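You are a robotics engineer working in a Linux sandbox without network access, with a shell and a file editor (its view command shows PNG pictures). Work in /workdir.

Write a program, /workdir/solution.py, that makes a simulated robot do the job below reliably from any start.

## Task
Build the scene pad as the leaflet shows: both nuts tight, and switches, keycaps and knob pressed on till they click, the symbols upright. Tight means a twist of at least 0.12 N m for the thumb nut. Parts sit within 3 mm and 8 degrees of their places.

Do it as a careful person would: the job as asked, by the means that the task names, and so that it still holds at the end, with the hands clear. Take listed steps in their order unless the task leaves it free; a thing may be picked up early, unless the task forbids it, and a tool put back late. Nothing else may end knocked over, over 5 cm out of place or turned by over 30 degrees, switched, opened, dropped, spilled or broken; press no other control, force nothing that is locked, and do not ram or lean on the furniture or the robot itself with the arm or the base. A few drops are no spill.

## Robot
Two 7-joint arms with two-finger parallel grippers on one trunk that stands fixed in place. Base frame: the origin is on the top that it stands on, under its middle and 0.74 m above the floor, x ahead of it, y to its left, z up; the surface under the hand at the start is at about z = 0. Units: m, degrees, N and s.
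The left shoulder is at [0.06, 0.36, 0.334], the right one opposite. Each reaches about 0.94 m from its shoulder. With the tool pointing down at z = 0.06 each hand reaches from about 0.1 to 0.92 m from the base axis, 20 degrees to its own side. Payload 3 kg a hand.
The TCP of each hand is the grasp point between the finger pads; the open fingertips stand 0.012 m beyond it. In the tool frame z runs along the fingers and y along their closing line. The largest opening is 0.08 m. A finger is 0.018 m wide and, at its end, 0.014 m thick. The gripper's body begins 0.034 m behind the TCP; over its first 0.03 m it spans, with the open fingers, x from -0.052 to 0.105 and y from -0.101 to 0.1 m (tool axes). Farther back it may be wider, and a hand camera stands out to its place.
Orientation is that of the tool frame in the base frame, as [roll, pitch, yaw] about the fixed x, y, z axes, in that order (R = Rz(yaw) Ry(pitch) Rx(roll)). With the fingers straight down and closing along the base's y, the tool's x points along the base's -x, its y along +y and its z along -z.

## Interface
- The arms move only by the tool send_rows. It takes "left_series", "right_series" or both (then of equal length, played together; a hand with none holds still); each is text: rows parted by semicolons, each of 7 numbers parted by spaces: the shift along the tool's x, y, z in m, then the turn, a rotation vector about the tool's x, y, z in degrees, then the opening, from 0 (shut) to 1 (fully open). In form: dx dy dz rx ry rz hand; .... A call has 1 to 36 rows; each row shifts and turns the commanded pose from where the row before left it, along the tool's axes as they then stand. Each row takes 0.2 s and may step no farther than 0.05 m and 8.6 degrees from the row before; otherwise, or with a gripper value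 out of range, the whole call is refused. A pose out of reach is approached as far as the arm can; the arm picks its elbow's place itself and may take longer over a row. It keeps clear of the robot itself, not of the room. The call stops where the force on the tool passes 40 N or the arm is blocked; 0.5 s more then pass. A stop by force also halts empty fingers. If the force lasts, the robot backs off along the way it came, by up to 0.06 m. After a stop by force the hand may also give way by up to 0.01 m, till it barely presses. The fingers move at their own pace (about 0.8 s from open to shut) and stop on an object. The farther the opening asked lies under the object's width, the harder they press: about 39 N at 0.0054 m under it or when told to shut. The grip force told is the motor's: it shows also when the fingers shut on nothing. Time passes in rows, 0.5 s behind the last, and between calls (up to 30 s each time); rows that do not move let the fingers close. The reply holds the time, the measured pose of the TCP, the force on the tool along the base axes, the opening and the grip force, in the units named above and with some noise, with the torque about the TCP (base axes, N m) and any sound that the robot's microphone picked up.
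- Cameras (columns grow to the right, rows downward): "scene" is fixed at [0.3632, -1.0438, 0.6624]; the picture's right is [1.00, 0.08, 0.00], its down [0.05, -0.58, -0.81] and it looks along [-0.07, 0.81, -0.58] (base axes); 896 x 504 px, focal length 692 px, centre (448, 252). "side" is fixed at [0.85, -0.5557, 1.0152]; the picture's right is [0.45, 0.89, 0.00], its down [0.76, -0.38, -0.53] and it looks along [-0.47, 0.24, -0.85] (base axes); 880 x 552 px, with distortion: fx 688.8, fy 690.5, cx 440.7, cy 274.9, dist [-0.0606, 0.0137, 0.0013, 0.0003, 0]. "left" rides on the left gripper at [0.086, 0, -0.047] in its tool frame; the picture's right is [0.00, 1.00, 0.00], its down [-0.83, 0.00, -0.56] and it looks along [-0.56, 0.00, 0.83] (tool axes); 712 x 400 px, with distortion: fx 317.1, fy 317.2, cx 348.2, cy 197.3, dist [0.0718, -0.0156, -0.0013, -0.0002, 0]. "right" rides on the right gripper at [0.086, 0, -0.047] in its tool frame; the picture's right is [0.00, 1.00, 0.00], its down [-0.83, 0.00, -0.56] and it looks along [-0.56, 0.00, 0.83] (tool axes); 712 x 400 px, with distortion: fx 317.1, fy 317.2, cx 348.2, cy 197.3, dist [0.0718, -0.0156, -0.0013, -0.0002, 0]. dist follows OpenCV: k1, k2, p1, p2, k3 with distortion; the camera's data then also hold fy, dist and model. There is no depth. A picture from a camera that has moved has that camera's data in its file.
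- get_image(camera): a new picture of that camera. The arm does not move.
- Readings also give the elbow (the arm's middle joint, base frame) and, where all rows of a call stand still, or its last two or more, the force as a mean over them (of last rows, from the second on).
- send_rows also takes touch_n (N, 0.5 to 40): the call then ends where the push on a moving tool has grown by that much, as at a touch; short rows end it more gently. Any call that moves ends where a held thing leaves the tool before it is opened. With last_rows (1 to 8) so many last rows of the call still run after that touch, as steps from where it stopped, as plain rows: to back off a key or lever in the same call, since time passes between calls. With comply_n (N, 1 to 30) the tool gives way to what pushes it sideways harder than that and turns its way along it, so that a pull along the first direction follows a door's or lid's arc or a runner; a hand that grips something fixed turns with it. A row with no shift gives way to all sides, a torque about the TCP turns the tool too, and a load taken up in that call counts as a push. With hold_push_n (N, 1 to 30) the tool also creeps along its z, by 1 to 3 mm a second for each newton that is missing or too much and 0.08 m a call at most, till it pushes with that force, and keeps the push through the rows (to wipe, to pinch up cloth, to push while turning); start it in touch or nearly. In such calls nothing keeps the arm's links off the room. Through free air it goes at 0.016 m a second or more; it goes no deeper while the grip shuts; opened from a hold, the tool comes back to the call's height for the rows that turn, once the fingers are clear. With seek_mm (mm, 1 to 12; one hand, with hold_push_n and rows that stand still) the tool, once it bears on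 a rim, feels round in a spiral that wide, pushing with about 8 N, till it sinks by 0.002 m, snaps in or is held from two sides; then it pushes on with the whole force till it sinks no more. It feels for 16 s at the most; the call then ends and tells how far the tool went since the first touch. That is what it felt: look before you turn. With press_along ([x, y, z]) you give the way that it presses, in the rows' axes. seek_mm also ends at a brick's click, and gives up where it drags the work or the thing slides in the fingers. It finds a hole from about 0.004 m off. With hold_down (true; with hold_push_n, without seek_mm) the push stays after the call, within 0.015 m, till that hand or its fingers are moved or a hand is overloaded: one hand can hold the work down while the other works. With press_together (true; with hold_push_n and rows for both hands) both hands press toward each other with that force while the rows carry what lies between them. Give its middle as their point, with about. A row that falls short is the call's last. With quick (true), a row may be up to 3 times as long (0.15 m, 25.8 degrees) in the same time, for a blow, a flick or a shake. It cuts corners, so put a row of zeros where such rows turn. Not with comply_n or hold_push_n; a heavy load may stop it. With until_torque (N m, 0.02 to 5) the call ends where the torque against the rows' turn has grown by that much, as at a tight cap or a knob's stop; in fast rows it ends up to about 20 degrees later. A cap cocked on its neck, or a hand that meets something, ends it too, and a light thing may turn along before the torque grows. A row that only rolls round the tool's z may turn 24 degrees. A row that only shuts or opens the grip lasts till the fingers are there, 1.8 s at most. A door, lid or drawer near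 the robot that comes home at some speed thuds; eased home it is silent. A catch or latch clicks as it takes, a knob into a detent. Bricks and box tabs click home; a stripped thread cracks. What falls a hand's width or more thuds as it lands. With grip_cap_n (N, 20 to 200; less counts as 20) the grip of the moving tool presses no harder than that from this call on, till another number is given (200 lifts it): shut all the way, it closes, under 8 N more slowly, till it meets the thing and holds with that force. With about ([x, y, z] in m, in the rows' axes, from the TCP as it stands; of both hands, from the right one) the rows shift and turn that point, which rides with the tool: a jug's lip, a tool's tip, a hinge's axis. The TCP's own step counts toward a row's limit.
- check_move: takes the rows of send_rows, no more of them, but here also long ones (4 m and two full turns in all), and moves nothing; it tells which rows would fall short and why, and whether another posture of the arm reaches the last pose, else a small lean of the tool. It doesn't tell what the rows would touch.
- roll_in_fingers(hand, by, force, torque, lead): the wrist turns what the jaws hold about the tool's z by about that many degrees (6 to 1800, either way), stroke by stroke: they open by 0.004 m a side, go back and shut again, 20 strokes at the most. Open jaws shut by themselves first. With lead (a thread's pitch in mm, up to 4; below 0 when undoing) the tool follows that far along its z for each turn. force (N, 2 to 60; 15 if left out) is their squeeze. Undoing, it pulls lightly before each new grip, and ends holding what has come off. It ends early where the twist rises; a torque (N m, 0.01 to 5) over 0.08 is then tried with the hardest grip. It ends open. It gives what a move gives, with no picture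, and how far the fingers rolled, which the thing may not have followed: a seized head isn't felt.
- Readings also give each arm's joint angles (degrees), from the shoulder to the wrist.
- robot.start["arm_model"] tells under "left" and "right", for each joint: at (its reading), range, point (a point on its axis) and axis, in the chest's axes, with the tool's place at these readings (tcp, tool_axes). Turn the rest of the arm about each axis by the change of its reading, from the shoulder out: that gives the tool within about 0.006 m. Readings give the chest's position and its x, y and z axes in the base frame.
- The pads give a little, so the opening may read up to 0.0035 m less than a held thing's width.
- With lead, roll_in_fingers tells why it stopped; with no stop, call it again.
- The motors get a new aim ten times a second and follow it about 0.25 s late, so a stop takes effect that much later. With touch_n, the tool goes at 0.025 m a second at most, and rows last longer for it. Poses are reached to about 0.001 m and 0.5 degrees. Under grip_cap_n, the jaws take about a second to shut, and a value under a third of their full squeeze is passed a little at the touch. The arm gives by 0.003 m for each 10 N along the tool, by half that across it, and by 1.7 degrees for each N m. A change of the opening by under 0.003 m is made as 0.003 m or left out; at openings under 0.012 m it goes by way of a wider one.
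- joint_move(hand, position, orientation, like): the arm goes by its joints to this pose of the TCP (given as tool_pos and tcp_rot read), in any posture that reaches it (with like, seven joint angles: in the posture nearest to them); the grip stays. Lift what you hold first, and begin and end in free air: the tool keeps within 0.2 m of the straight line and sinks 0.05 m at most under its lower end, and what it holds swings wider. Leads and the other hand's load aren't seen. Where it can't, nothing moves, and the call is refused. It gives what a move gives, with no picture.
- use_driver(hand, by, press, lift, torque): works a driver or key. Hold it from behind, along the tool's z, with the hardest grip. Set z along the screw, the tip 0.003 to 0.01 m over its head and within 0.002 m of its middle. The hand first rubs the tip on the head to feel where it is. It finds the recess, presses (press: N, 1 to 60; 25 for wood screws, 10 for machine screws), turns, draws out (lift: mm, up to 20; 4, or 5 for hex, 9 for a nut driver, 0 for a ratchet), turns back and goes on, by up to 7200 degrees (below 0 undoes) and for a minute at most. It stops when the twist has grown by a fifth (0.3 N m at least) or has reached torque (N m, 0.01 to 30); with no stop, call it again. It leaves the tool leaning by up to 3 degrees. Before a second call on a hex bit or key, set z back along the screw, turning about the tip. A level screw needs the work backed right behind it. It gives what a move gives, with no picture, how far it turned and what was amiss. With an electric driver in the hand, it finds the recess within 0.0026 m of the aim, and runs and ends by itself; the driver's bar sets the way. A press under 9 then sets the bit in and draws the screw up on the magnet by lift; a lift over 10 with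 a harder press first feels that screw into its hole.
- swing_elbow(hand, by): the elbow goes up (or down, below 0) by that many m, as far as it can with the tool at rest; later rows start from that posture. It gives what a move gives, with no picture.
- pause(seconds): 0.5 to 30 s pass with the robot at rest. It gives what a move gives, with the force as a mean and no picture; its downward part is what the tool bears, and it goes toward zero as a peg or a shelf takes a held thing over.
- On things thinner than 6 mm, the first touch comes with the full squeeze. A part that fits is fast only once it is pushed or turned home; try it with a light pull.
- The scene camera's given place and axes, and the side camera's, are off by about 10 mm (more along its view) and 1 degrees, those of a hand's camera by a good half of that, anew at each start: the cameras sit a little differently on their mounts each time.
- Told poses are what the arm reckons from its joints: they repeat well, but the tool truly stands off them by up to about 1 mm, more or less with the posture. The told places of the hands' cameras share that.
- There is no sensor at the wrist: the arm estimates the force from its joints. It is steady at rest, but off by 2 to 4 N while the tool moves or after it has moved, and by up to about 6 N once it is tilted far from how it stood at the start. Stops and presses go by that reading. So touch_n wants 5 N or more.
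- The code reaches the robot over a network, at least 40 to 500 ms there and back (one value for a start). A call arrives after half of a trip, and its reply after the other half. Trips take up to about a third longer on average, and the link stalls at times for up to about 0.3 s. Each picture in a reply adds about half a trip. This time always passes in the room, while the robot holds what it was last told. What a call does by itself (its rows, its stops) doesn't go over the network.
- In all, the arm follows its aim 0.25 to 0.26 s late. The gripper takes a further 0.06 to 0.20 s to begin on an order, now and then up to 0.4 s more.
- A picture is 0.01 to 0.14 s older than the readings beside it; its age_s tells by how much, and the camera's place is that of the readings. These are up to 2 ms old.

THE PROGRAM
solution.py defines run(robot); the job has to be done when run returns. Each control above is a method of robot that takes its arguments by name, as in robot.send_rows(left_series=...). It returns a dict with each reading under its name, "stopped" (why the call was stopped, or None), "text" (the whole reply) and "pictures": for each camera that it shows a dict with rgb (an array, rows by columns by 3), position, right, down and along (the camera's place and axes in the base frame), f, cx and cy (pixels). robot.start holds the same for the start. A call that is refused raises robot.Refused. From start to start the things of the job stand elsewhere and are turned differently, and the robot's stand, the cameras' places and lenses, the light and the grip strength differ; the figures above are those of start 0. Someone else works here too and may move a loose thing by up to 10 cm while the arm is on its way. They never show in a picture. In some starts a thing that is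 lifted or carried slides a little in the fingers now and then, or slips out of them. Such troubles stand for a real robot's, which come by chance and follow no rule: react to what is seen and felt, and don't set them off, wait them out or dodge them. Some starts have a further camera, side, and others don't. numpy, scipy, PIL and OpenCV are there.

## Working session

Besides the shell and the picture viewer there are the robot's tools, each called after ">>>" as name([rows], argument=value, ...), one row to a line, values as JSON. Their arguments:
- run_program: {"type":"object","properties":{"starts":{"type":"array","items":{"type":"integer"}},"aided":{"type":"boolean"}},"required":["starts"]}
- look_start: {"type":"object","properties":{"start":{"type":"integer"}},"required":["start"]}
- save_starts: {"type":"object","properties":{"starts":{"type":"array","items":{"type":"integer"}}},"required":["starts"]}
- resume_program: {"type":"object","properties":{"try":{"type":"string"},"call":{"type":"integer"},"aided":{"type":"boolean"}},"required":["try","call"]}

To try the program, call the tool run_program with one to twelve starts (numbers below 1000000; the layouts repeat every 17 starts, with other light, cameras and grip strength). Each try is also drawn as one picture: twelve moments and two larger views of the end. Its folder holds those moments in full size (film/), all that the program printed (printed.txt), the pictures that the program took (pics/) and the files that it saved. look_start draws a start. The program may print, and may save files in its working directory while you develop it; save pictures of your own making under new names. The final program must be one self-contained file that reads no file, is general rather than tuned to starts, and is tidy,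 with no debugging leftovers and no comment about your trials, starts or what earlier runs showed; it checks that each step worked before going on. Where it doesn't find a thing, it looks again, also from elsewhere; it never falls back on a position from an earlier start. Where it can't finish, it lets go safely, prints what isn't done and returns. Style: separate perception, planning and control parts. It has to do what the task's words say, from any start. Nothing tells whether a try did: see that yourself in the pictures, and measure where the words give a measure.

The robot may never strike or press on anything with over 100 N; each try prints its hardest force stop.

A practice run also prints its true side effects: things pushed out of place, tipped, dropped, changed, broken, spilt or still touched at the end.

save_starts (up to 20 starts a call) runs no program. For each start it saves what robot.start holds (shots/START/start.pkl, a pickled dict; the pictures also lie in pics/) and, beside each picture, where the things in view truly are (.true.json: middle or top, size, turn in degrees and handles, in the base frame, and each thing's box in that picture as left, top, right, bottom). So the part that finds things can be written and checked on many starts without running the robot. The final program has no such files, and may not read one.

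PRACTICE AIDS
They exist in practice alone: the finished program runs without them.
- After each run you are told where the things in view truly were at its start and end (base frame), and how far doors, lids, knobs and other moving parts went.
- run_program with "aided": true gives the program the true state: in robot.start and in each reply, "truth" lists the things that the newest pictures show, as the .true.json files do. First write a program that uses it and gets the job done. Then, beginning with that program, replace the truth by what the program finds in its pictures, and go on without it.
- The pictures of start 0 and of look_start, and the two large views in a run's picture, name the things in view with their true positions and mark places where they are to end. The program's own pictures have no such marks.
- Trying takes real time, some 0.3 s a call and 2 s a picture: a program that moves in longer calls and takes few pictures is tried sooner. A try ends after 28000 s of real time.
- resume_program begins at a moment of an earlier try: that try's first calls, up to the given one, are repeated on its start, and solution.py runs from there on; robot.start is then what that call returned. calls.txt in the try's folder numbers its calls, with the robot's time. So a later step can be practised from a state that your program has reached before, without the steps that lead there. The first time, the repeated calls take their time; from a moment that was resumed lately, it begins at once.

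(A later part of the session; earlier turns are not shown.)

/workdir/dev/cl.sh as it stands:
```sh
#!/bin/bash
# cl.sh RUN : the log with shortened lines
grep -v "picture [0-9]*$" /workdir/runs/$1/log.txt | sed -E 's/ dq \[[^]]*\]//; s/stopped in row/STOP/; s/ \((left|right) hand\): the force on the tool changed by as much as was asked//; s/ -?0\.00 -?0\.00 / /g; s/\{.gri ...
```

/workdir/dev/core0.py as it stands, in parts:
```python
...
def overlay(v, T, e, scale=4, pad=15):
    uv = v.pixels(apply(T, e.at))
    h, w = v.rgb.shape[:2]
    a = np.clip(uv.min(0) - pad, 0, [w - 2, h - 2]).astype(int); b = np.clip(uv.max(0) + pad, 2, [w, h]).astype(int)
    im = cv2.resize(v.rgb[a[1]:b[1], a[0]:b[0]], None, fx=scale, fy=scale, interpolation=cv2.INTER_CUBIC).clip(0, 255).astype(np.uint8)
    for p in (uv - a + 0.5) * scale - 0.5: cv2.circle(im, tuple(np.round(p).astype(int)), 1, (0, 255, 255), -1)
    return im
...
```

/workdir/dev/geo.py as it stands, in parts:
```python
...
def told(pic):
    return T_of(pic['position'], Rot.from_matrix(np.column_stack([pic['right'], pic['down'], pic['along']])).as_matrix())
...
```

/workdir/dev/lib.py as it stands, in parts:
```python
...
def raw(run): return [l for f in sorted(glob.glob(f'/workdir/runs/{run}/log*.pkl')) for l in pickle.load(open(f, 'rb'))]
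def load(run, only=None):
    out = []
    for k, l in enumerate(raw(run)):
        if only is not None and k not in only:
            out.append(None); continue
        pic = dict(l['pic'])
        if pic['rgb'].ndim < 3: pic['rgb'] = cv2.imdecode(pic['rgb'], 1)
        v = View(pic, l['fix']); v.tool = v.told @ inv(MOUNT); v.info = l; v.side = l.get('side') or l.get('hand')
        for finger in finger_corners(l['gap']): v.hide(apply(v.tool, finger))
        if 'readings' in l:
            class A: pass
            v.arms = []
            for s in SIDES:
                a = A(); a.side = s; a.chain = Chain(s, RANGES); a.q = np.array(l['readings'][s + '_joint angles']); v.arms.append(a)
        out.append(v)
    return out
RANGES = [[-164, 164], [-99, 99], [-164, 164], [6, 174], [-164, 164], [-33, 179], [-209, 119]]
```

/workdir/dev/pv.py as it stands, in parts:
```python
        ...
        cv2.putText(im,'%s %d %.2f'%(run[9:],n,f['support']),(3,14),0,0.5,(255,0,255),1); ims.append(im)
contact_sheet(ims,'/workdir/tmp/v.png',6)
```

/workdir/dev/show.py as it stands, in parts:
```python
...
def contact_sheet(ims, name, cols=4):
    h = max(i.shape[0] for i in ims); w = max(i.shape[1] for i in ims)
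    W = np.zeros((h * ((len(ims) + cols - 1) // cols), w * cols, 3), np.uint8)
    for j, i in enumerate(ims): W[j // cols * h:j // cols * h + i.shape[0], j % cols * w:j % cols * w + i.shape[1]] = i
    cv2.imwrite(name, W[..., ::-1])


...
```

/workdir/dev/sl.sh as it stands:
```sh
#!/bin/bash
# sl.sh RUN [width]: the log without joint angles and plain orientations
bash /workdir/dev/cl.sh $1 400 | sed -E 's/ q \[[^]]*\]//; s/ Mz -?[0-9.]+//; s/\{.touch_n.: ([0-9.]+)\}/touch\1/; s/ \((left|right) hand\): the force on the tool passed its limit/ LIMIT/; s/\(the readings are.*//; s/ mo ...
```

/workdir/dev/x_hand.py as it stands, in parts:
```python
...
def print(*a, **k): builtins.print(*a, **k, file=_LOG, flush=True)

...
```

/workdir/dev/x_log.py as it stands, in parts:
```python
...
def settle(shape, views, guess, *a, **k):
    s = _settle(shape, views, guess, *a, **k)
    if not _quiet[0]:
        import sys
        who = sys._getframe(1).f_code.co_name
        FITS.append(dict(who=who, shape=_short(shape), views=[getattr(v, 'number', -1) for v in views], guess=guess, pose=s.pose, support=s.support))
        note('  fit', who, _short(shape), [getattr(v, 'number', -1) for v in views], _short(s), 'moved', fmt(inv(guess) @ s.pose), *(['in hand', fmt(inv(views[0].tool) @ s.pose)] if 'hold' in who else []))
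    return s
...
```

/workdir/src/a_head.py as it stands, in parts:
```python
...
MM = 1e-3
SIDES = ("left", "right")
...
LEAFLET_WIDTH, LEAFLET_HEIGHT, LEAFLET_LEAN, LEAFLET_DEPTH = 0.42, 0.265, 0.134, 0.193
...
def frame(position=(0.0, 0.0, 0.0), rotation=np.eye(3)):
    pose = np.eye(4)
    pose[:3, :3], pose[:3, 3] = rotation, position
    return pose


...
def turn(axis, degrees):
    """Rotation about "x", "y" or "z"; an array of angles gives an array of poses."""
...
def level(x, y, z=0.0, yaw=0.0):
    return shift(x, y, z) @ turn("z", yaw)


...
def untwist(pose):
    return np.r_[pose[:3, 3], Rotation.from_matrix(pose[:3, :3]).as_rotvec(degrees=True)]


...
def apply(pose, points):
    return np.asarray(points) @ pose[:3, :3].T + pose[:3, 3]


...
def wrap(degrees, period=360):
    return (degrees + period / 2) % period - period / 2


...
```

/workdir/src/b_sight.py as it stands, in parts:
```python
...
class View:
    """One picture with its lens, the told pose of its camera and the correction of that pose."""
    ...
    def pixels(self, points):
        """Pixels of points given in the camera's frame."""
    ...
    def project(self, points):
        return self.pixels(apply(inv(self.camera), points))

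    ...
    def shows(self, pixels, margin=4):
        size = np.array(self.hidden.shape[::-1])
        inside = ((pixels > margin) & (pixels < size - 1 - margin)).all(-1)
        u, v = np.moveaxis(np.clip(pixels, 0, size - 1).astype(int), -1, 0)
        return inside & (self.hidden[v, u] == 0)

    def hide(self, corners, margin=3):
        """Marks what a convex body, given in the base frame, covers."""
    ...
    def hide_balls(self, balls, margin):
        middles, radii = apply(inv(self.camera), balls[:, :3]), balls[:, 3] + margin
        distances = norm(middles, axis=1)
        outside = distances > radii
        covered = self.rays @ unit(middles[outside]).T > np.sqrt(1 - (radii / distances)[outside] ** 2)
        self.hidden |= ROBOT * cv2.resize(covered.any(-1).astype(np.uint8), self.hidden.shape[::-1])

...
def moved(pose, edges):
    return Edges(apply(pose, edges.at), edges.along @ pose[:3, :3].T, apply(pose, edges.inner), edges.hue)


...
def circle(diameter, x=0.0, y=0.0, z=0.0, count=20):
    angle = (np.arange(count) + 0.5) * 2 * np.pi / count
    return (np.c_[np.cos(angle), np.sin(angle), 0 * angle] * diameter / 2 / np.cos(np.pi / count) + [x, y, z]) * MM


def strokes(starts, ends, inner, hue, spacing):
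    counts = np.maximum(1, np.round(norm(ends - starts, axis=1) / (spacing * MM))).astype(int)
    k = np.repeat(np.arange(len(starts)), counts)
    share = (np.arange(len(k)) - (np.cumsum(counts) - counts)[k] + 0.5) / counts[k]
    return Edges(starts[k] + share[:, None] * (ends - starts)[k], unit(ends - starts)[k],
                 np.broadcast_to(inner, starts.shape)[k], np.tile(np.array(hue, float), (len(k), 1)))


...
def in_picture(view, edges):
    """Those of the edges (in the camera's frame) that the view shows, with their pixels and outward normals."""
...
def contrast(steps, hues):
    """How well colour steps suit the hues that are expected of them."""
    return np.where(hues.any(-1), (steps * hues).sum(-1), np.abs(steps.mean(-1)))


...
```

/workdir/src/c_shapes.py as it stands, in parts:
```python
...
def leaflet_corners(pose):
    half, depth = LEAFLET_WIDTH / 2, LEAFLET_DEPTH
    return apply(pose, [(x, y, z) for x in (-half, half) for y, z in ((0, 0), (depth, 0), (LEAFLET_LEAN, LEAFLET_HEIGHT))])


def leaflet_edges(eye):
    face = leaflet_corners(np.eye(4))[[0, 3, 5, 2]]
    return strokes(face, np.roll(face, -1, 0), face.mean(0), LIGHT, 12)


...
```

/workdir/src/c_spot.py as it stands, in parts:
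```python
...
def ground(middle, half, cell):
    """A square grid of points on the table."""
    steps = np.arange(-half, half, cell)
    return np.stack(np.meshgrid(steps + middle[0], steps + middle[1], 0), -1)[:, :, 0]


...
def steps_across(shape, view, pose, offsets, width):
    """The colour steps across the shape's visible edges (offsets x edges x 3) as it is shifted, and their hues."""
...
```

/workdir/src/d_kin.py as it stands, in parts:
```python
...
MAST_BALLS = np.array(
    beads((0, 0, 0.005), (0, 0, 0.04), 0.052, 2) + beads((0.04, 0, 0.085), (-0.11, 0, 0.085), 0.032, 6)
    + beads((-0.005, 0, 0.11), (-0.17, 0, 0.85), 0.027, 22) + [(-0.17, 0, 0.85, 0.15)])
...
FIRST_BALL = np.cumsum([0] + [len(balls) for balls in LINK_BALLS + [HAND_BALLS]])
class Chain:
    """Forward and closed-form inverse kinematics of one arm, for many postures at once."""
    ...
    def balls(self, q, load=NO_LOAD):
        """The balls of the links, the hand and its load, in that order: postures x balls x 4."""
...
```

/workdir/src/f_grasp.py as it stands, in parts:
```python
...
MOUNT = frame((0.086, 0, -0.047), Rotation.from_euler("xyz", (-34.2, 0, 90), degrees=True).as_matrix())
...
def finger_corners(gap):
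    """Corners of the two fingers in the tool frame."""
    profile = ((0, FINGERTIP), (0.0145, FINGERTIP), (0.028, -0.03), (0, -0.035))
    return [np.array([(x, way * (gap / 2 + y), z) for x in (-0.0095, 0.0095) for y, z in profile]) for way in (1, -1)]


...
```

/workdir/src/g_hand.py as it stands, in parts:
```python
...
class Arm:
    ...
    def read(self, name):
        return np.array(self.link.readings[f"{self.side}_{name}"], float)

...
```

```bash
cd /workdir; bash dev/cl.sh 044_start35 330 | grep -v "genexpr\|fit recognise" > tmp/l2.txt; sed -n '1390,1401p' tmp/l2.txt | cut -c1-330; echo ...; sed -n '1424,1660p' tmp/l.txt | grep "discover\|> take\|SETBACK\|to_seat\|out_of_corner\|fit locate" | cut -c1-170; grep -n "get_bearings\|leaflet" tmp/l.txt | head -4 | cut -c1-200; sed -n '1654,1880p' tmp/l.txt | grep "discover" | cut -c1-120
```

```text
> examine (switch [655.37 219.94 0.00 | 0.00]) 
< outlook (right [ 46.549 64.738 0.98 55.696 -14.125 50.891 55. ]) 0.1s
 #957 1836.2 r joint [631.6 220.3 82.3] [-179.9 14.0 -179.9] q [46 65 2 56 -15 51 55] F [-0.3 -1.8 -1.9] Mz 0.12 gap 0.0 
 discover switch 201 [665.89 208.55 -0.07 | 38.25] 0.23/61 from [655.37 219.94 0.00 | 0.00]
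> examine (switch [795.87 119.89 0.00 | 0.00]) 
< outlook (left [ 12.825 52.197 -1.597 72.899 18.485 53.474 -89. ]) 0.2s
 #959 1838.0 r 3 rows [625.6 219.7 104.7] [-179.9 14.0 -180.0] q [46 61 2 59 -15 51 56] F [-1.1 -1.2 -1.5] Mz 0.14 gap 0.0 
 #960 1841.2 r joint [206.2 -203.4 744.2] [179.9 -21.8 -133.0] q [48 -20 0 70 0 152 0] F [0.7 -1.3 -1.7] Mz 0.13 gap 0.0 
 #961 1843.6 l joint [690.9 148.8 415.1] [-167.8 9.4 107.1] q [19 24 -6 73 17 89 -62] F [-1.3 -0.5 -0.4] Mz 0.18 gap 40.0 
 #962 1845.2 l joint [781.2 158.6 207.8] [-175.4 13.3 95.1] q [14 44 -2 71 17 66 -80] F [-0.5 -0.1 -0.2] Mz 0.08 gap 40.0 stopped (left hand): the force on the tool passed its limit at 40 N (the readings are from after the stop); the commanded pose is now the measured one
! SETBACK in examine the left arm was stopped on its way
> recover () 
...
 discover switch 204 [381.01 284.49 0.10 | 52.00] 0.11/55 from [383.67 282.83 0.00 | 0.00]
 discover switch 205 [484.24 388.34 0.16 | 0.00 0.01 49.21] 0.22/55 from [477.67 380.83 0.00 | 0.00]
 discover switch 206 [60.86 52.57 0.14 | 57.50] 0.23/55 from [63.92 48.73 0.00 | 0.00]
 discover switch 207 [620.29 191.68 0.00 | 50.00] 0.00/54 from [613.29 192.68 0.00 | 0.00]
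 discover switch 208 [649.37 209.94 0.00 | 50.00] 0.00/69 from [655.37 219.94 0.00 | 0.00]
 discover switch 209 [782.79 114.57 -0.04 | 31.02] 0.13/69 from [795.87 119.89 0.00 | 0.00]
 discover switch 210 [400.99 -425.66 -0.03 | 47.62] 0.15/70 from [389.71 -419.29 0.00 | 0.00]
 discover switch 211 [171.54 -17.99 -0.13 | -0.01 -0.00 65.38] 0.29/70 from [172.07 -19.00 0.00 | 0.00]
 discover switch 212 [141.63 -51.69 -0.20 | 40.73] 0.17/55 from [143.39 -53.89 0.00 | 0.00]
 discover switch 213 [207.36 -53.89 -0.19 | 11.75] 0.27/70 from [209.21 -53.29 0.00 | 0.00]
 discover switch 214 [395.42 185.02 0.04 | -0.00 0.01 78.38] 0.37/70 from [395.16 186.16 0.00 | 0.00]
 discover switch 215 [199.42 299.46 0.33 | -0.01 0.01 74.19] 0.37/70 from [200.64 298.76 0.00 | 0.00]
 discover switch 216 [388.68 283.54 0.05 | 16.51] 0.14/70 from [387.60 282.50 0.00 | 0.00]
 discover switch 235 [440.40 310.27 -0.02 | 46.36] 0.00/69 from [445.63 297.67 0.00 | 0.00]
 discover switch 236 [487.71 239.85 0.06 | -0.00 -0.01 46.14] 0.18/69 from [491.63 239.67 0.00 | 0.00]
 discover switch 237 [63.06 54.27 -0.08 | -1.14] 0.29/55 from [64.14 50.46 0.00 | 0.00]
 discover switch 238 [627.29 206.68 0.00 | 60.00] 0.00/55 from [613.29 192.68 0.00 | 0.00]
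 discover switch 239 [666.37 228.94 0.00 | 50.00] 0.00/55 from [655.37 219.94 0.00 | 0.00]
 discover switch 240 [784.40 112.10 -0.04 | 35.24] 0.15/69 from [795.87 119.89 0.00 | 0.00]
 discover switch 241 [391.49 -434.34 -0.09 | 80.22] 0.10/69 from [389.71 -419.29 0.00 | 0.00]
 discover switch 242 [169.80 -21.52 -0.07 | -0.00 0.01 67.64] 0.31/70 from [170.57 -20.26 0.00 | 0.00]
 discover switch 243 [140.20 -51.90 0.09 | 3.87] 0.23/55 from [141.56 -55.07 0.00 | 0.00]
 discover switch 244 [207.29 -53.43 -0.25 | 11.10] 0.24/70 from [209.21 -53.29 0.00 | 0.00]
 discover switch 245 [395.30 184.93 0.36 | 0.01 0.01 73.46] 0.50/70 from [396.27 184.85 0.00 | 0.00]
< to_seat (Plan(47 r [0.00 0.00 15.40 | 180.00 0.00 90.00]) Plan(48 r [-0.00 -0.00 15.40 | -180.00 0.00 -90.00]) Plan(50 r [-0.00 0.00 15.40 | 180.00 0.00 180.00]) ..16) 
> take (switch [395.30 184.93 0.36 | 0.01 0.01 73.46] Plan(50 r [-0.00 0.00 15.40 | 180.00 0.00 180.00])) 
 fit locate switch_marks [246] [398.81 183.73 0.15 | 73.58] 0.52/25 moved [-0.03 -0.30 -0.02 | -1.33]
 fit locate switch_marks [247] [395.47 184.19 0.31 | 76.30] 0.27/26 moved [-0.02 0.15 -0.02 | 0.38]
! SETBACK in take the switch isn't where it was
1:> get_bearings () 
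6: fit find_leaflet_and_base leaflet_edges [0 1] [520.90 104.53 -0.07 | -150.68] 0.22/189 moved [-12.36 20.38 -0.07 | -0.68]
7: fit find_leaflet_and_base base_edges [0] [295.79 202.83 0.03 | -134.59] 0.73/216 moved [2.39 -0.74 0.03 | 0.41]
8: fit find_leaflet_and_base base_edges [0] [295.83 202.78 0.02 | 45.42] 0.63/216 moved [-2.40 0.67 0.02 | 0.42]
 discover switch 249 [380.24 283.88 0.06 | -0.01 0.00 -5.34] 0.24/70 from [386.39 281.62 0.00 | 0.00]
 discover switch 250 [463.16 330.00 -0.02 | 51.89] 0.15/69 from [466.39 321.62 0.00 | 0.00]
 discover switch 251 [394.78 335.61 0.02 | 46.07] 0.18/69 from [381.81 338.64 0.00 | 0.00]
 discover switch 252 [60.52 52.47 0.13 | 58.96] 0.27/55 from [64.90 47.90 0.00 | 0.00]
 discover switch 253 [622.29 195.68 0.00 | 50.00] 0.00/55 from [613.29 192.68 0.00 | 0.00]
 discover switch 254 [649.37 211.94 0.00 | 0.00] 0.00/55 from [655.37 219.94 0.00 | 0.00]
 discover switch 255 [782.89 114.63 -0.04 | 31.19] 0.14/69 from [795.87 119.89 0.00 | 0.00]
 discover switch 256 [797.46 825.56 -0.00 | 1.90] 0.10/70 from [805.07 811.60 0.00 | 0.00]
 discover switch 257 [173.34 -23.36 0.01 | -0.01 0.00 64.55] 0.29/70 from [174.81 -22.29 0.00 | 0.00]
 discover switch 258 [148.12 -60.05 -0.02 | 52.81] 0.24/70 from [146.44 -58.36 0.00 | 0.00]
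 discover switch 259 [211.99 -56.88 -0.05 | -0.01 0.00 11.00] 0.24/70 from [212.54 -57.26 0.00 | 0.00]
 discover switch 260 [400.39 187.49 0.18 | -0.00 -0.01 72.80] 0.34/70 from [401.46 186.98 0.00 | 0.00]
 discover switch 261 [199.21 299.77 0.36 | -0.01 0.01 73.46] 0.41/70 from [199.58 300.52 0.00 | 0.00]
 discover switch 262 [387.17 287.77 -0.10 | 81.22] 0.29/69 from [387.06 282.41 0.00 | 0.00]
 discover switch 281 [375.34 349.72 -0.06 | -0.01 -0.00 46.49] 0.25/55 from [374.63 356.49 0.00 | 0.00]
 discover switch 282 [445.93 308.55 0.03 | 47.43] 0.27/55 from [433.20 308.02 0.00 | 0.00]
 discover switch 283 [466.10 261.93 -0.00 | 40.99] 0.00/55 from [473.20 266.02 0.00 | 0.00]
 discover switch 284 [63.00 54.26 -0.05 | 0.45] 0.26/47 from [64.54 50.96 0.00 | 0.00]
 discover switch 285 [623.28 187.64 0.00 | 80.01] 0.00/68 from [613.29 192.68 0.00 | 0.00]
 discover switch 286 [649.69 204.56 0.02 | 40.00] 0.00/62 from [655.37 219.94 0.00 | 0.00]
 discover switch 287 [781.57 116.90 -0.12 | 30.28] 0.14/69 from [795.87 119.89 0.00 | 0.00]
 discover switch 288 [401.42 -425.10 -0.04 | 42.74] 0.07/54 from [397.03 -411.74 0.00 | 0.00]
 discover switch 289 [171.37 -17.71 -0.05 | -0.00 -0.01 65.31] 0.31/70 from [171.63 -18.06 0.00 | 0.00]
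 discover switch 290 [139.14 -53.08 0.16 | 51.72] 0.22/70 from [144.42 -54.96 0.00 | 0.00]
 discover switch 291 [207.40 -53.63 -0.12 | 0.01 0.00 12.96] 0.27/70 from [207.97 -54.01 0.00 | 0.00]
 discover switch 292 [395.40 184.84 0.28 | -0.01 -0.00 -8.44] 0.40/62 from [394.74 186.94 0.00 | 0.00]
 discover switch 293 [199.58 299.78 0.31 | -0.01 0.01 74.05] 0.35/70 from [201.28 299.97 0.00 | 0.00]
```

View /workdir/runs/044_start35/film.png

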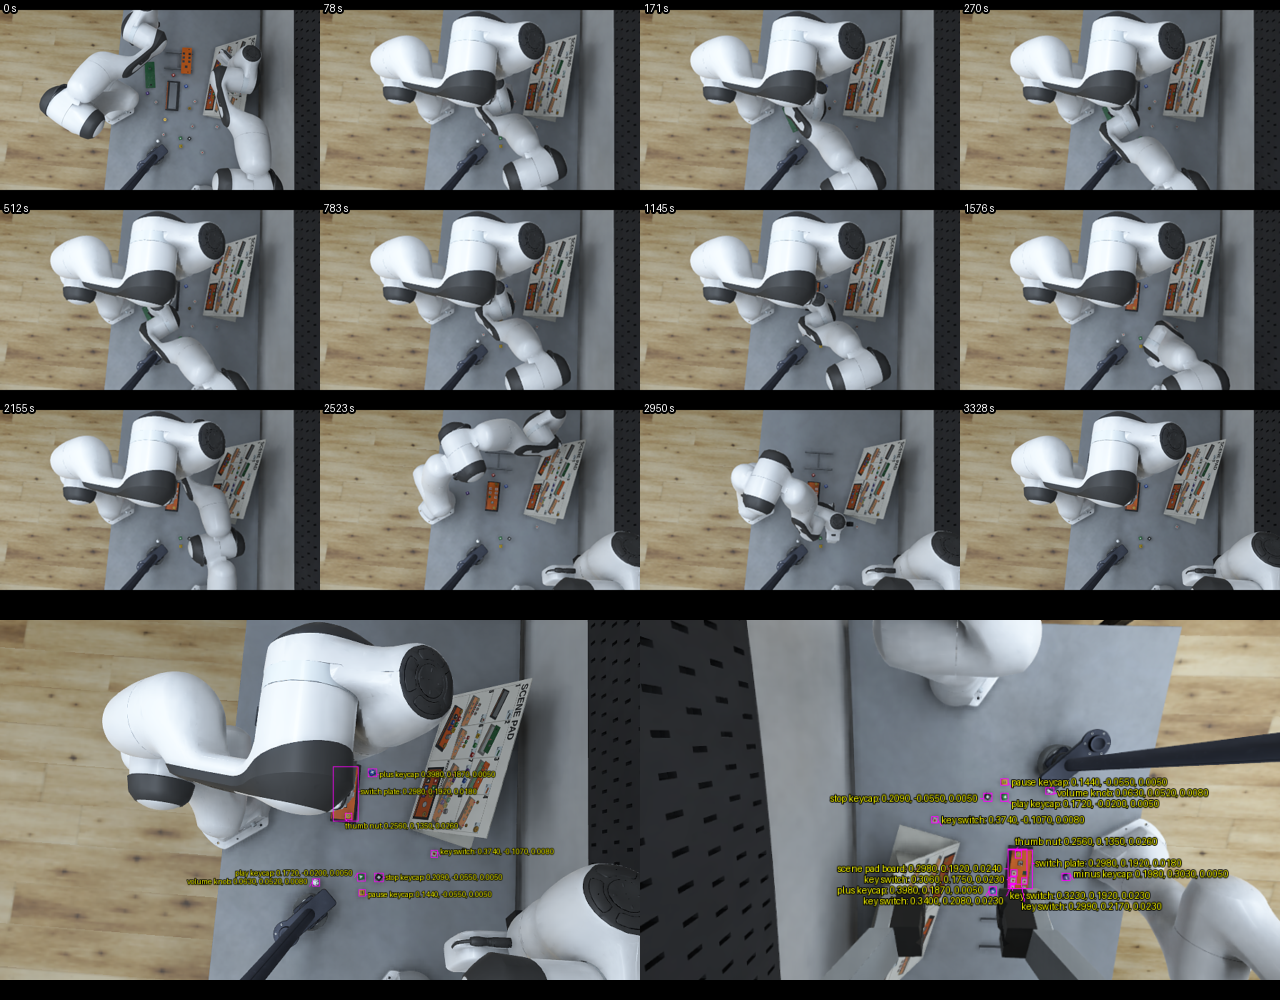

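```bash
cd /workdir; cat dev/truth.py | head -20; python - <<'EOF'
import json,glob,re
exec(open('/workdir/dev/lib.py').read())
for run in sorted(glob.glob('/workdir/runs/04[1-4]_start*')):
    n=int(run.split('start')[-1]); 
    fs=glob.glob(f'/workdir/shots/{n}/pics/*.true.json')
    t=None
    for f in fs:
        d=json.load(open(f)); d=d if isinstance(d,list) else d.get('things',d)
        for x in d:
            if 'leaflet' in x['name']: t=x
    if not t: continue
    l=[x for x in open(run+'/log.txt') if 'leaflet_edges' in x]
    if not l: continue
    m=re.search(r'\] \[([-\d. ]+)\| ([-\d. ]+)\] ([\d.]+)/',l[-1]); p=np.array(m.group(1).split(),float); yaw=float(m.group(2).split()[-1])
    mid=apply(level(*(p*1e-3),yaw),(0,LEAFLET_DEPTH/2,0))
    c=np.array(t.get('centre') or t.get('middle'))
    e=apply(inv(level(*c[:2],0,t['yaw'])),mid)
    print(run[-11:], 'err mm',np.round(e[:2]*1e3), 'yaw err %.1f'%wrap(yaw-t['yaw']), 'support',m.group(3), len(l))
EOF
```

```text
import json,glob,numpy as np
def truth(s):
    out=[]
    for f in sorted(glob.glob(f'/workdir/shots/{s}/pics/*.true.json')):
        for t in json.load(open(f))['things']:
            if not any(o['name']==t['name'] and np.allclose(o['centre'],t['centre'],atol=0.003) for o in out): out.append(t)
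    return out
if __name__=='__main__':
    for s in range(17):
        T=truth(s)
        print(s,' | '.join('%s %.3f %.3f z%.0f %d t%d'%(t['name'].split()[-1],*t['centre'][:2],t['centre'][2]*1e3,t['yaw'],t['tilt']) for t in T if t['name'] in('scene pad base','scene pad board','switch plate','leaflet','parts rest')), len(T))
041_start20 err mm [ 6. -3.] yaw err 0.6 support 0.35 1
043_start20 err mm [ 6. -2.] yaw err 0.4 support 0.35 1
044_start31 err mm [-5.  1.] yaw err 0.4 support 0.28 1
```

```bash
cd /workdir; python - <<'EOF'
exec(open('/workdir/dev/lib.py').read())
R=raw('044_start35'); 
L=level(.5209,.10453,0,-150.68)
sw=np.array([.374,-.107,.008])
V=load('044_start35',set(range(0,2))|set(range(170,188)))
ims=[]
for n,v in enumerate(V):
    if v is None: continue
    p=v.project(sw); 
    if n>1 and not v.shows(p[None])[0]: continue
    im=v.rgb.astype(np.uint8).copy(); c=leaflet_corners(L)
    for a,b in ((0,3),(3,5),(5,2),(2,0),(0,1),(1,2),(3,4),(4,5),(1,4)):
        q=apply(inv(v.camera),np.linspace(c[a],c[b],40)); q=v.pixels(q[q[:,2]>.02]).astype(int)
        for x in q: cv2.circle(im,tuple(map(int,x)),1,(255,0,255),-1)
    cv2.circle(im,tuple(map(int,p)),12,(0,255,255),1); cv2.putText(im,str(n),(5,20),0,0.7,(255,255,0),2); ims.append(im)
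print(len(ims))
contact_sheet(ims[:6],'/workdir/tmp/v.png',2)
EOF
```

```text
4
```

View /workdir/tmp/v.png

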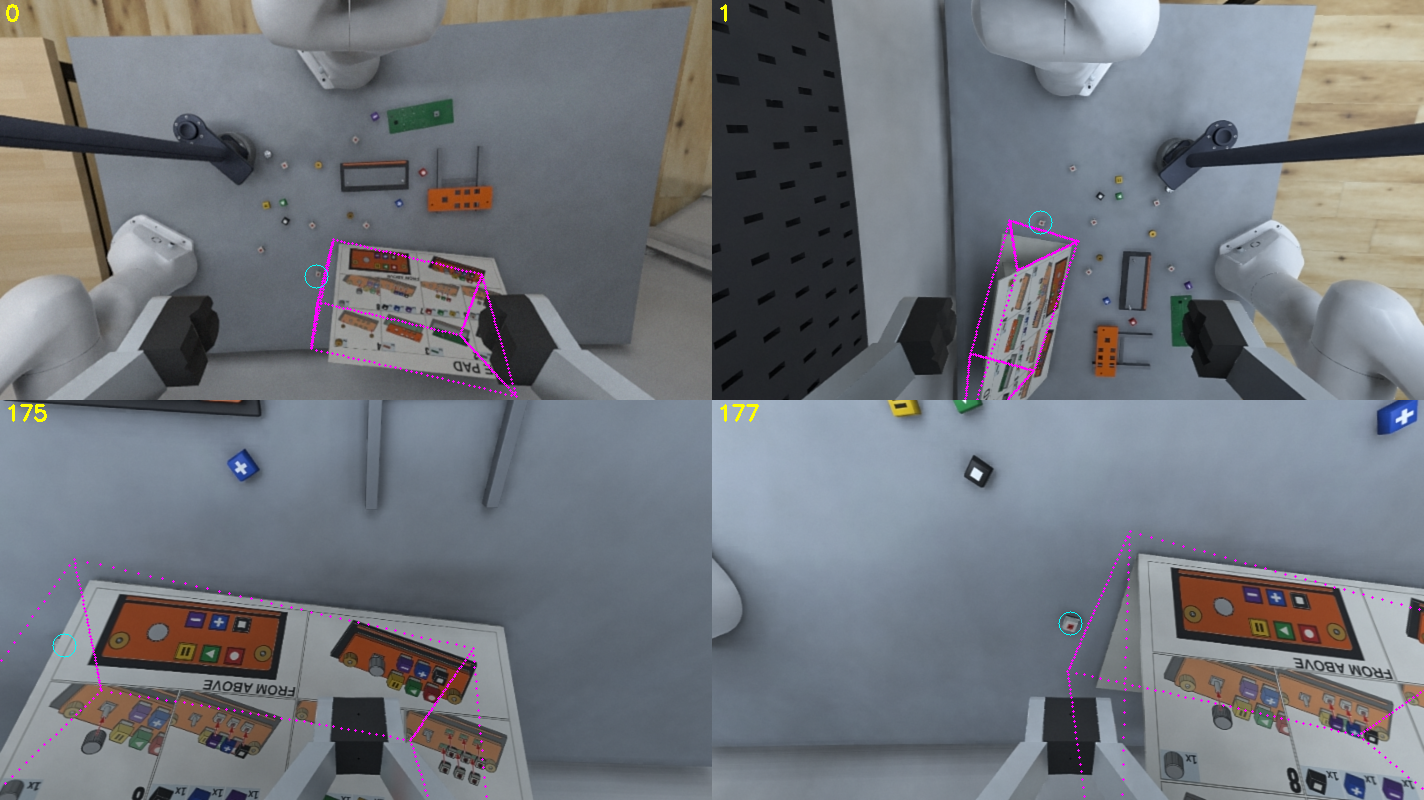

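```bash
cd /workdir; cat > dev/mk_lf.py <<'EOF'
exec(open('/workdir/dev/lib.py').read())
import re
out=[]
for run in sorted(glob.glob('/workdir/runs/04[1-4]_start*')):
    name=run.split('/')[-1]
    if not glob.glob(run+'/log00.pkl'): continue
    F=pickle.load(open(run+'/fits.pkl','rb')); lf=[f for f in F if 'leaflet' in f['shape']]
    if not lf: continue
    R=[l for f in sorted(glob.glob(run+'/log0[01].pkl')) for l in pickle.load(open(f,'rb'))]
    fixes={}
    for l in R:
        if not np.allclose(l['fix'],np.eye(4)): fixes[l['side']]=l['fix']
    L=lf[-1]['pose']; keep=[]
    for k,l in enumerate(R):
        l=dict(l); l['fix']=fixes.get(l['side'],np.eye(4)); l['k']=k
        if k in lf[-1]['views']: l['survey']=True; keep.append(l); continue
        if l['pic']['position'][2]<0.18: continue
        pic=dict(l['pic']); pic['rgb']=np.zeros((400,712,3),np.uint8); v=View(pic,l['fix'])
        e=moved(inv(v.camera)@L,leaflet_edges(None))
        l['count']=in_picture(v,e)[0].sum(); l['survey']=False
        if l['count']>22: keep.append(l)
    keep=[l for l in keep if l['survey']]+sorted([l for l in keep if not l['survey']],key=lambda l:-l['count'])[:4]
    out.append((name,lf[-1]['guess'],L,keep)); print(name,len(keep),sorted(fixes),end='; ')
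pickle.dump(out,open('/workdir/tmp/lf.pkl','wb'))
EOF
python dev/mk_lf.py
```

```text
043_start12 6 ['left', 'right']; 043_start14 6 ['left', 'right']; 043_start18 4 ['left', 'right']; 043_start19 6 ['left', 'right']; 043_start20 6 ['left', 'right']; 043_start22 6 ['left', 'right']; 043_start23 6 ['left', 'right']; 043_start24 6 ['left', 'right']; 043_start25 6 ['left', 'right']; 043_start26 6 ['left', 'right']; 044_start29 6 ['left', 'right']; 044_start30 4 ['left', 'right']; 044_start31 6 ['left', 'right']; 044_start32 6 ['left', 'right']; 044_start33 5 ['left', 'right']; 044_start34 5 ['left', 'right']; 044_start35 6 ['left', 'right']; 044_start36 6 ['left', 'right']; 044_start37 6 ['left', 'right']; 044_start38 6 ['left', 'right']; 
```

```bash
cd /workdir; cat > dev/t_lf.py <<'EOF'
exec(open('/workdir/dev/lib.py').read())
D=pickle.load(open('/workdir/tmp/lf.pkl','rb'))
def mk(l):
    pic=dict(l['pic']); pic['rgb']=cv2.imdecode(pic['rgb'],1)
    v=View(pic,l['fix']); v.tool=v.told@inv(MOUNT)
    for f in finger_corners(l['gap']): v.hide(apply(v.tool,f))
    class A: pass
    bs=[MAST_BALLS]
    for s in SIDES:
        c=Chain(s,RANGES); q=np.array(l['readings'][s+'_joint angles'])
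        bs+=[c.foot, c.balls(q)[0][:FIRST_BALL[6]] if s==l['side'] else c.balls(q)[0]]
    v.hide_balls(np.concatenate(bs),2*MM); return v
PAPER=np.array(eval(sys.argv[1]))
def edges(eye):
    face = leaflet_corners(np.eye(4))[[0, 3, 5, 2]]
    return strokes(face, np.roll(face, -1, 0), face.mean(0), PAPER, 8)
def refit(views,guess):
    offsets=ground((0,0),0.045,2.5*MM).reshape(-1,3); found=[]
    for yaw in np.arange(-8,8.1,1):
        pose=guess@turn('z',yaw)
        sc=np.concatenate([np.tanh(contrast(*steps_across(edges,v,pose,offsets,2))/10) for v in views],1).mean(1)
        found.append((sc.max(),frame(offsets[sc.argmax()])@pose))
    s,p=max(found,key=lambda f:f[0])
    return s,settle(edges,views,p,(5*MM,5*MM,0.2*MM,0.01,0.01,1),(3,2,1.5))
ims=[]
for name,guess,L,keep in D:
    V=[mk(l) for l in keep]; S=[v for v,l in zip(V,keep) if l['survey']]; C=[v for v,l in zip(V,keep) if not l['survey']]
    t=time.time(); sc,s=refit(S,L); t=time.time()-t
    sc2,c=refit(C,s.pose)
    print(name,'%.2f %.2f/%d'%(sc,s.support,s.count),'moved',np.round(untwist(inv(L)@s.pose)[[0,1,5]]*[1e3,1e3,1],1),' close %.2f %.2f/%d'%(sc2,c.support,c.count),np.round(untwist(inv(s.pose)@c.pose)[[0,1,5]]*[1e3,1e3,1],1),'%.1fs'%t)
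    if name in sys.argv[2:]:
        for v in V[:3]: ims.append(overlay(v,s.pose,edges,1,box=(0,0,712,400)))
if ims: contact_sheet(ims,'/workdir/tmp/v.png',2)
EOF
python dev/t_lf.py "(1,0.3,-0.9)" 044_start35 044_start31
```

```text
043_start12 0.76 0.66/300 moved [ 2.1  1.3 -0. ]  close 0.96 0.77/176 [-3.1  3.7 -0.2] 0.4s
043_start14 0.80 0.62/287 moved [-6.  -6.5  0.1]  close 0.89 0.54/224 [-2.   4.8  0. ] 0.4s
043_start18 0.71 0.39/262 moved [-11.5 -10.9   8.3]  close 0.98 0.65/108 [-7.9  4.1 -0.2] 0.4s
043_start19 0.86 0.78/241 moved [-1.5  5.1  0.3]  close 0.93 0.62/211 [-1.7  5.6  0.1] 0.4s
043_start20 0.71 0.56/281 moved [-1.9  5.8 -0.7]  close 0.82 0.27/179 [-3.7  0.4  0.3] 0.4s
043_start22 0.84 0.62/253 moved [-1.2  2.8 -0. ]  close 0.99 0.62/149 [-5.3  4.7 -0.1] 0.4s
043_start23 0.75 0.57/245 moved [-3.   8.2 -0.7]  close 0.96 0.52/204 [7.3 5.3 0.2] 0.4s
043_start24 0.82 0.50/266 moved [-0.2 -2.9 -0.3]  close 0.95 0.70/226 [1.  5.4 0.4] 0.4s
043_start25 0.74 0.58/272 moved [-2.9 -9.9  0.3]  close 0.96 0.66/151 [ 3.3  7.5 -0.4] 0.4s
043_start26 0.79 0.65/275 moved [-3.5  7.  -1.7]  close 0.88 0.68/196 [-1.2  6.1  0. ] 0.4s
044_start29 0.75 0.51/304 moved [ -9.6 -10.7  -1.3]  close 0.88 0.39/305 [ 0.1 -1.6  0.4] 0.5s
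044_start30 0.81 0.38/227 moved [-11.1  -5.5   1.9]  close 0.92 0.41/86 [ 9.1  8.3 -0.4] 0.4s
044_start31 0.81 0.56/282 moved [ 1.8 -2.9 -0.5]  close 0.83 0.49/223 [ 0.8  5.5 -0.7] 0.4s
044_start32 0.79 0.59/271 moved [-1.  -3.4  0.5]  close 0.86 0.50/208 [ 2.4 -0.6 -0.3] 0.4s
044_start33 0.83 0.64/237 moved [-16.1  -0.7  -0.4]  close 0.97 0.48/120 [ 2.3  4.  -0.6] 0.4s
044_start34 0.67 0.37/312 moved [-4.8 -9.5  3. ]  close 0.98 0.45/157 [-3.8  1.2 -2.3] 0.5s
044_start35 0.68 0.60/269 moved [-12.2 -12.8   8.2]  close 0.96 0.57/214 [-5.   3.6  0.2] 0.4s
044_start36 0.80 0.64/236 moved [-1.3 21.1  1.9]  close 0.89 0.70/193 [0.2 4.8 0.1] 0.5s
044_start37 0.79 0.60/289 moved [ 1.1 -4.1  2.1]  close 0.95 0.77/182 [-1.8  5.  -0. ] 0.6s
044_start38 0.80 0.66/244 moved [-9.3 -4.   0.8]  close 0.86 0.50/228 [-0.1  3.6 -0.5] 0.5s
```

```bash
cd /workdir; cat > dev/t_lf2.py <<'EOF'
src=open('/workdir/dev/t_lf.py').read(); sys_argv=__import__('sys').argv; sys_argv[1:]=["(1,0.3,-0.9)"]
exec(src[:src.index('ims=[]')].replace('np.arange(-8,8.1,1)','np.arange(-14,14.1,1)'))
P=[]
for name,guess,L,keep in D:
    V=[mk(l) for l in keep]; S=[v for v,l in zip(V,keep) if l['survey']]
    P.append((V,S,refit(V,L)[1].pose,keep,guess,name))
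for W,H,Le in ((.42,.265,.134),(.42,.265,.129),(.42,.265,.124),(.42,.27,.129),(.42,.26,.129),(.42,.27,.124),(.415,.265,.129),(.425,.265,.129),(.42,.27,.134)):
    LEAFLET_WIDTH,LEAFLET_HEIGHT,LEAFLET_LEAN=W,H,Le
    print(W,H,Le,np.mean([settle(edges,V,p,(5*MM,5*MM,0.2*MM,0.01,0.01,1),(8,5,3,2,1.5)).support for V,S,p,*_ in P]).round(3))
EOF
python dev/t_lf2.py
```

```text
0.42 0.265 0.134 0.388
0.42 0.265 0.129 0.391
0.42 0.265 0.124 0.386
0.42 0.27 0.129 0.387
0.42 0.26 0.129 0.392
0.42 0.27 0.124 0.381
0.415 0.265 0.129 0.366
0.425 0.265 0.129 0.369
0.42 0.27 0.134 0.388
```

```bash
cd /workdir; cat > dev/t_lf3.py <<'EOF'
src=open('/workdir/dev/t_lf.py').read(); sys_argv=__import__('sys').argv; sys_argv[1:]=["(1,0.3,-0.9)"]
exec(src[:src.index('ims=[]')].replace('np.arange(-8,8.1,1)','np.arange(-14,14.1,1)'))
LEAFLET_LEAN=0.13
f=lambda a,b: np.round(untwist(inv(a)@b)[[0,1,5]]*[1e3,1e3,1]).astype(int)
for name,guess,L,keep in D:
    V=[mk(l) for l in keep]; S=[v for v,l in zip(V,keep) if l['survey']]
    ref=refit(V,refit(S,L)[1].pose)[1].pose
    U=[mk(dict(l,fix=np.eye(4))) for l in keep if l['survey']]
    u=refit(U,guess)[1].pose; c=refit(S,u)[1].pose
    print(name[4:],'stencil',f(ref,guess),'old',f(ref,L),'uncal',f(ref,u),'cal',f(ref,c))
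EOF
python dev/t_lf3.py
```

```text
start12 stencil [ -5 -10   0] old [-2 -5  0] uncal [-1 -5  0] cal [ 0 -3  0]
start14 stencil [-3 -8 -3] old [7 3 0] uncal [8 4 1] cal [ 1 -4  0]
start18 stencil [ 22 -16  -7] old [14  5 -8] uncal [-1 -4  0] cal [ 1 -7  1]
start19 stencil [ 14 -24   8] old [ 2 -9  0] uncal [ 2 -8  0] cal [ 1 -4  1]
start20 stencil [ -9 -13  -2] old [ 2 -6  1] uncal [ 3 -5  1] cal [0 0 0]
start22 stencil [ -6 -24  -2] old [ 2 -7  0] uncal [ 3 -7  1] cal [ 1 -4  0]
start23 stencil [-10 -29   4] old [  4 -12   1] uncal [  4 -12   1] cal [ 1 -4  0]
start24 stencil [-16 -25  -4] old [-1 -2  0] uncal [ 0 -2  0] cal [-1 -5  0]
start25 stencil [17 -5  3] old [3 4 0] uncal [3 4 0] cal [-1 -6  0]
start26 stencil [ -3 -16  -2] old [  5 -11   2] uncal [  2 -14   0] cal [ 1 -4  0]
start29 stencil [ 7 -4 -1] old [ 9 12  1] uncal [ 9 11  1] cal [1 3 0]
start30 stencil [  0 -10  -3] old [13  2  0] uncal [13  2  0] cal [ 1 -5  1]
start31 stencil [-15 -18  -2] old [-2 -3  1] uncal [-1 -3  1] cal [-1 -6  1]
start32 stencil [ 15 -12   4] old [0 4 0] uncal [0 4 0] cal [-1  1  0]
start33 stencil [ -4 -26   1] old [16  0  1] uncal [17  1  1] cal [ 0 -1  0]
start34 stencil [-11  -1  -3] old [ 8  7 -1] uncal [ 5  7 -3] cal [ 2 -2  1]
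start35 stencil [ 23 -14  -8] old [14  8 -8] uncal [-9  7  3] cal [ 0 -3  0]
start36 stencil [ 10 -26   2] old [  1 -26  -2] uncal [ 3 -3  1] cal [ 1 -5  0]
start37 stencil [ -4 -15  -2] old [-1 -1 -2] uncal [3 4 0] cal [ 0 -5  0]
start38 stencil [-4 -3  0] old [10  1  0] uncal [10  1  0] cal [ 1 -3  0]
```

```bash
cd /workdir; for r in 33 34; do bash dev/sl.sh 044_start$r 200 | grep -v "genexpr\|fit " | awk '/> fasten/{f=1} /> mount/{f=0} f' | grep -A14 "fasten (\(stop switch\|play cap\|knob\)" | cut -c1-130 | sed -E 's/\[-?1[78][0-9.]+ [^]]*\]//'; done | head -70; grep -h "ENTERED \(board\|plate\)" runs/04[34]*/log.txt | awk '{printf "%s %s; ", $2, $6}'; grep -c "> press_top" runs/044*/log.txt | tr '\n' ' '; grep -h "> press_top" runs/04[34]*/log.txt | grep -v switch | head
```

```text
> fasten (stop switch 3) 
 #491 1129.1 l 1 rows grip [257.3 -210.3 33.1]  F [0.1 -0.8 2.2] gap 21.4 
> press_top (stop switch 0.0019) 
 #492 1131.0 l 6 rows [257.4 -210.6 55.5]  F [1.2 0.1 -0.8] gap 21.4 
 #493 1132.2 l 1 rows grip [257.4 -210.7 55.4]  F [1.2 0.0 -0.9] gap 0.0 
 #494 1133.9 l 5 rows [256.7 -208.7 52.6]  F [1.0 -1.5 -1.1] gap 0.0 
 #495 1135.7 l 5 rows [257.1 -209.4 52.6]  F [1.1 0.0 -0.5] gap 0.0 
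 #496 1138.4 l 11 rows touch5 [257.2 -210.1 44.4]  F [-0.3 -2.1 1.5] gap 0.0 STOP 10
 #497 1140.2 l 4 rows touch5 [257.3 -210.5 44.4]  F [-0.8 -1.4 1.3] gap 0.0 STOP 4
< touch True 0.0s
 #498 1141.5 l 3 rows [257.3 -210.6 44.3]  F [-0.9 -1.2 2.9] gap 0.0 
 #499 1142.9 l 3 rows [257.3 -210.6 44.0]  F [-1.5 0.6 7.7] gap 0.0 
 #500 1144.2 l 3 rows [257.1 -210.6 43.9]  F [-0.7 1.1 9.6] gap 0.0 
 #501 1145.6 l 3 rows [257.1 -210.9 43.8]  F [-0.6 1.6 11.8] gap 0.0 
 #502 1146.9 l 3 rows [256.8 -210.8 43.8]  F [1.1 -0.5 12.3] gap 0.0 
--
> fasten (play cap 7) 
 #796 1622.2 l 3 rows [292.2 -230.8 41.9]  F [0.6 -1.1 2.3] gap 17.0 
 #797 1623.5 l 3 rows [292.4 -231.4 41.9]  F [0.1 -0.9 4.5] gap 17.0 
 #798 1624.9 l 3 rows [292.4 -231.3 41.8]  F [1.2 -1.7 8.4] gap 17.0 
 #799 1626.3 l 3 rows [292.6 -231.6 41.8]  F [0.3 -1.5 9.8] gap 17.0 
 #800 1627.6 l 3 rows [292.6 -231.6 41.8]  F [-0.2 0.0 12.4] gap 17.0 
 #801 1629.0 l 3 rows [292.6 -231.5 41.7]  F [0.2 0.6 14.7] gap 17.0 
 #802 1630.3 l 3 rows [292.6 -231.6 41.6]  F [-0.6 1.5 18.1] gap 17.0 
 #803 1631.7 l 3 rows [292.4 -231.2 40.5]  F [-0.6 3.1 19.0] gap 17.0 heard: snap
 #804 1633.3 l 4 rows [292.4 -231.1 40.6]  F [2.0 -3.8 0.8] gap 17.0 
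< press None 0.1s
 #805 1634.4 l 1 rows grip [292.5 -230.3 40.5]  F [1.7 -1.2 -1.3] gap 23.9 
> fasten (pause cap 8) 
 #840 1688.4 l 3 rows [292.2 -256.9 42.0]  F [-1.0 -0.2 1.6] gap 17.0 
 #841 1689.8 l 3 rows [291.9 -257.0 41.9]  F [-0.1 0.8 5.2] gap 17.0 
--
> fasten (knob 12) 
 #1115 2123.0 l 3 rows [274.9 -286.7 44.8]  F [0.5 -1.1 4.1] gap 18.7 
 #1116 2124.3 l 3 rows [274.9 -286.8 44.7]  F [-1.8 5.3 7.3] gap 18.7 
 #1117 2125.7 l 3 rows [274.9 -286.8 44.7]  F [-0.6 2.9 9.7] gap 18.7 
 #1118 2127.1 l 3 rows [274.7 -287.0 44.6]  F [-1.1 3.8 11.7] gap 18.7 
 #1119 2128.4 l 3 rows [274.7 -287.0 44.6]  F [-1.3 4.7 13.6] gap 18.7 
 #1120 2129.8 l 3 rows [274.7 -287.0 44.5]  F [-1.9 4.4 17.1] gap 18.7 
 #1121 2131.1 l 3 rows [274.7 -287.0 44.5]  F [-2.4 5.4 19.0] gap 18.5 
 #1122 2132.5 l 3 rows [274.7 -287.0 44.5]  F [-2.8 3.5 20.3] gap 18.7 
 #1123 2133.8 l 3 rows [274.7 -287.0 44.4]  F [-1.3 3.2 21.6] gap 18.7 
 #1124 2135.2 l 3 rows [274.7 -287.0 44.4]  F [-1.9 4.2 23.7] gap 18.7 
 #1125 2136.7 l 4 rows [274.8 -287.0 44.7]  F [-0.1 -0.9 4.5] gap 18.7 
< press None 0.1s
 #1126 2138.4 l 1 rows grip [274.8 -286.8 43.9]  F [1.0 -2.7 0.4] gap 25.6 
> press_top (knob 0.0009) 
> fasten (stop switch 3) 
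 #487 1174.6 l 1 rows grip [258.8 -177.7 32.9]  F [-0.7 0.2 -0.8] gap 21.5 
> press_top (stop switch 0.0021) 
 #488 1176.7 l 6 rows [258.4 -178.1 54.8]  F [-1.0 0.6 -4.2] gap 21.5 
 #489 1178.2 l 1 rows grip [258.4 -178.0 55.5]  F [-1.6 0.2 -3.8] gap 0.0 
 #490 1180.1 l 5 rows [257.6 -176.5 52.3]  F [-2.4 0.8 -0.8] gap 0.0 
 #491 1183.0 l 11 rows touch5 [257.9 -176.4 44.2]  F [-1.8 1.9 0.1] gap 0.0 STOP 9
 #492 1184.8 l 4 rows touch5 [258.0 -177.1 44.1]  F [-1.7 2.3 0.9] gap 0.0 STOP 4
< touch True 0.0s
 #493 1186.3 l 3 rows [258.1 -177.2 44.0]  F [-1.6 2.4 2.3] gap 0.0 
 #494 1187.8 l 3 rows [258.0 -176.9 43.9]  F [-1.5 1.5 3.9] gap 0.0 
 #495 1189.3 l 3 rows [258.4 -177.1 43.8]  F [-3.3 2.7 7.9] gap 0.0 
 #496 1190.8 l 3 rows [258.3 -177.2 43.7]  F [-2.6 3.4 10.1] gap 0.0 
 #497 1192.3 l 3 rows [258.4 -176.9 43.8]  F [-3.2 1.9 11.8] gap 0.0 
 #498 1193.9 l 3 rows [258.3 -177.0 43.7]  F [-2.5 2.4 13.9] gap 0.0 
--
> fasten (play cap 7) 
 #776 1678.5 l 3 rows [299.6 -168.9 42.0]  F [-1.8 0.2 1.1] gap 16.9 
 #777 1680.0 l 3 rows [299.9 -169.5 41.9]  F [-2.3 1.5 5.6] gap 16.9 
 #778 1681.5 l 3 rows [300.0 -169.7 41.9]  F [-2.4 1.3 7.7] gap 16.9 
 #779 1683.0 l 3 rows [300.0 -169.7 41.9]  F [-2.9 2.3 10.0] gap 16.9 
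 #780 1684.5 l 3 rows [299.9 -169.7 41.8]  F [-1.7 4.0 12.5] gap 16.9 
 #781 1686.0 l 3 rows [299.9 -169.6 41.8]  F [-3.3 3.0 16.1] gap 16.9 
board 0.36; plate 1.09; board 0.15; plate 0.63; board 0.97; plate 0.75; board 0.90; plate 0.83; board 0.52; plate 0.69; board 1.18; plate 0.54; board 1.20; plate 0.73; board 0.74; plate 1.00; board 3.22; plate 0.86; board 1.19; plate 0.73; board 7.62; board 0.89; plate 0.44; board 1.15; plate 1.18; board 0.17; plate 0.63; board 1.02; plate 0.62; board 0.55; plate 0.51; board 1.17; plate 1.21; board 0.15; plate 0.86; board 0.51; plate 0.49; board 0.61; plate 0.45; runs/044_start29/log.txt:0 runs/044_start30/log.txt:6 runs/044_start31/log.txt:2 runs/044_start32/log.txt:8 runs/044_start33/log.txt:7 runs/044_start34/log.txt:7 runs/044_start35/log.txt:5 runs/044_start36/log.txt:6 runs/044_start37/log.txt:6 runs/044_start38/log.txt:6 > press_top (pause cap, 0.0012) 
> press_top (knob, 0.0011) 
> press_top (knob, 0.0011) 
> press_top (knob, 0.0008) 
> press_top (pause cap, 0.0012) 
> press_top (pause cap, 0.0018) 
> press_top (plus cap, 0.0017) 
> press_top (knob, 0.0009) 
> press_top (record cap, 0.0015) 
```

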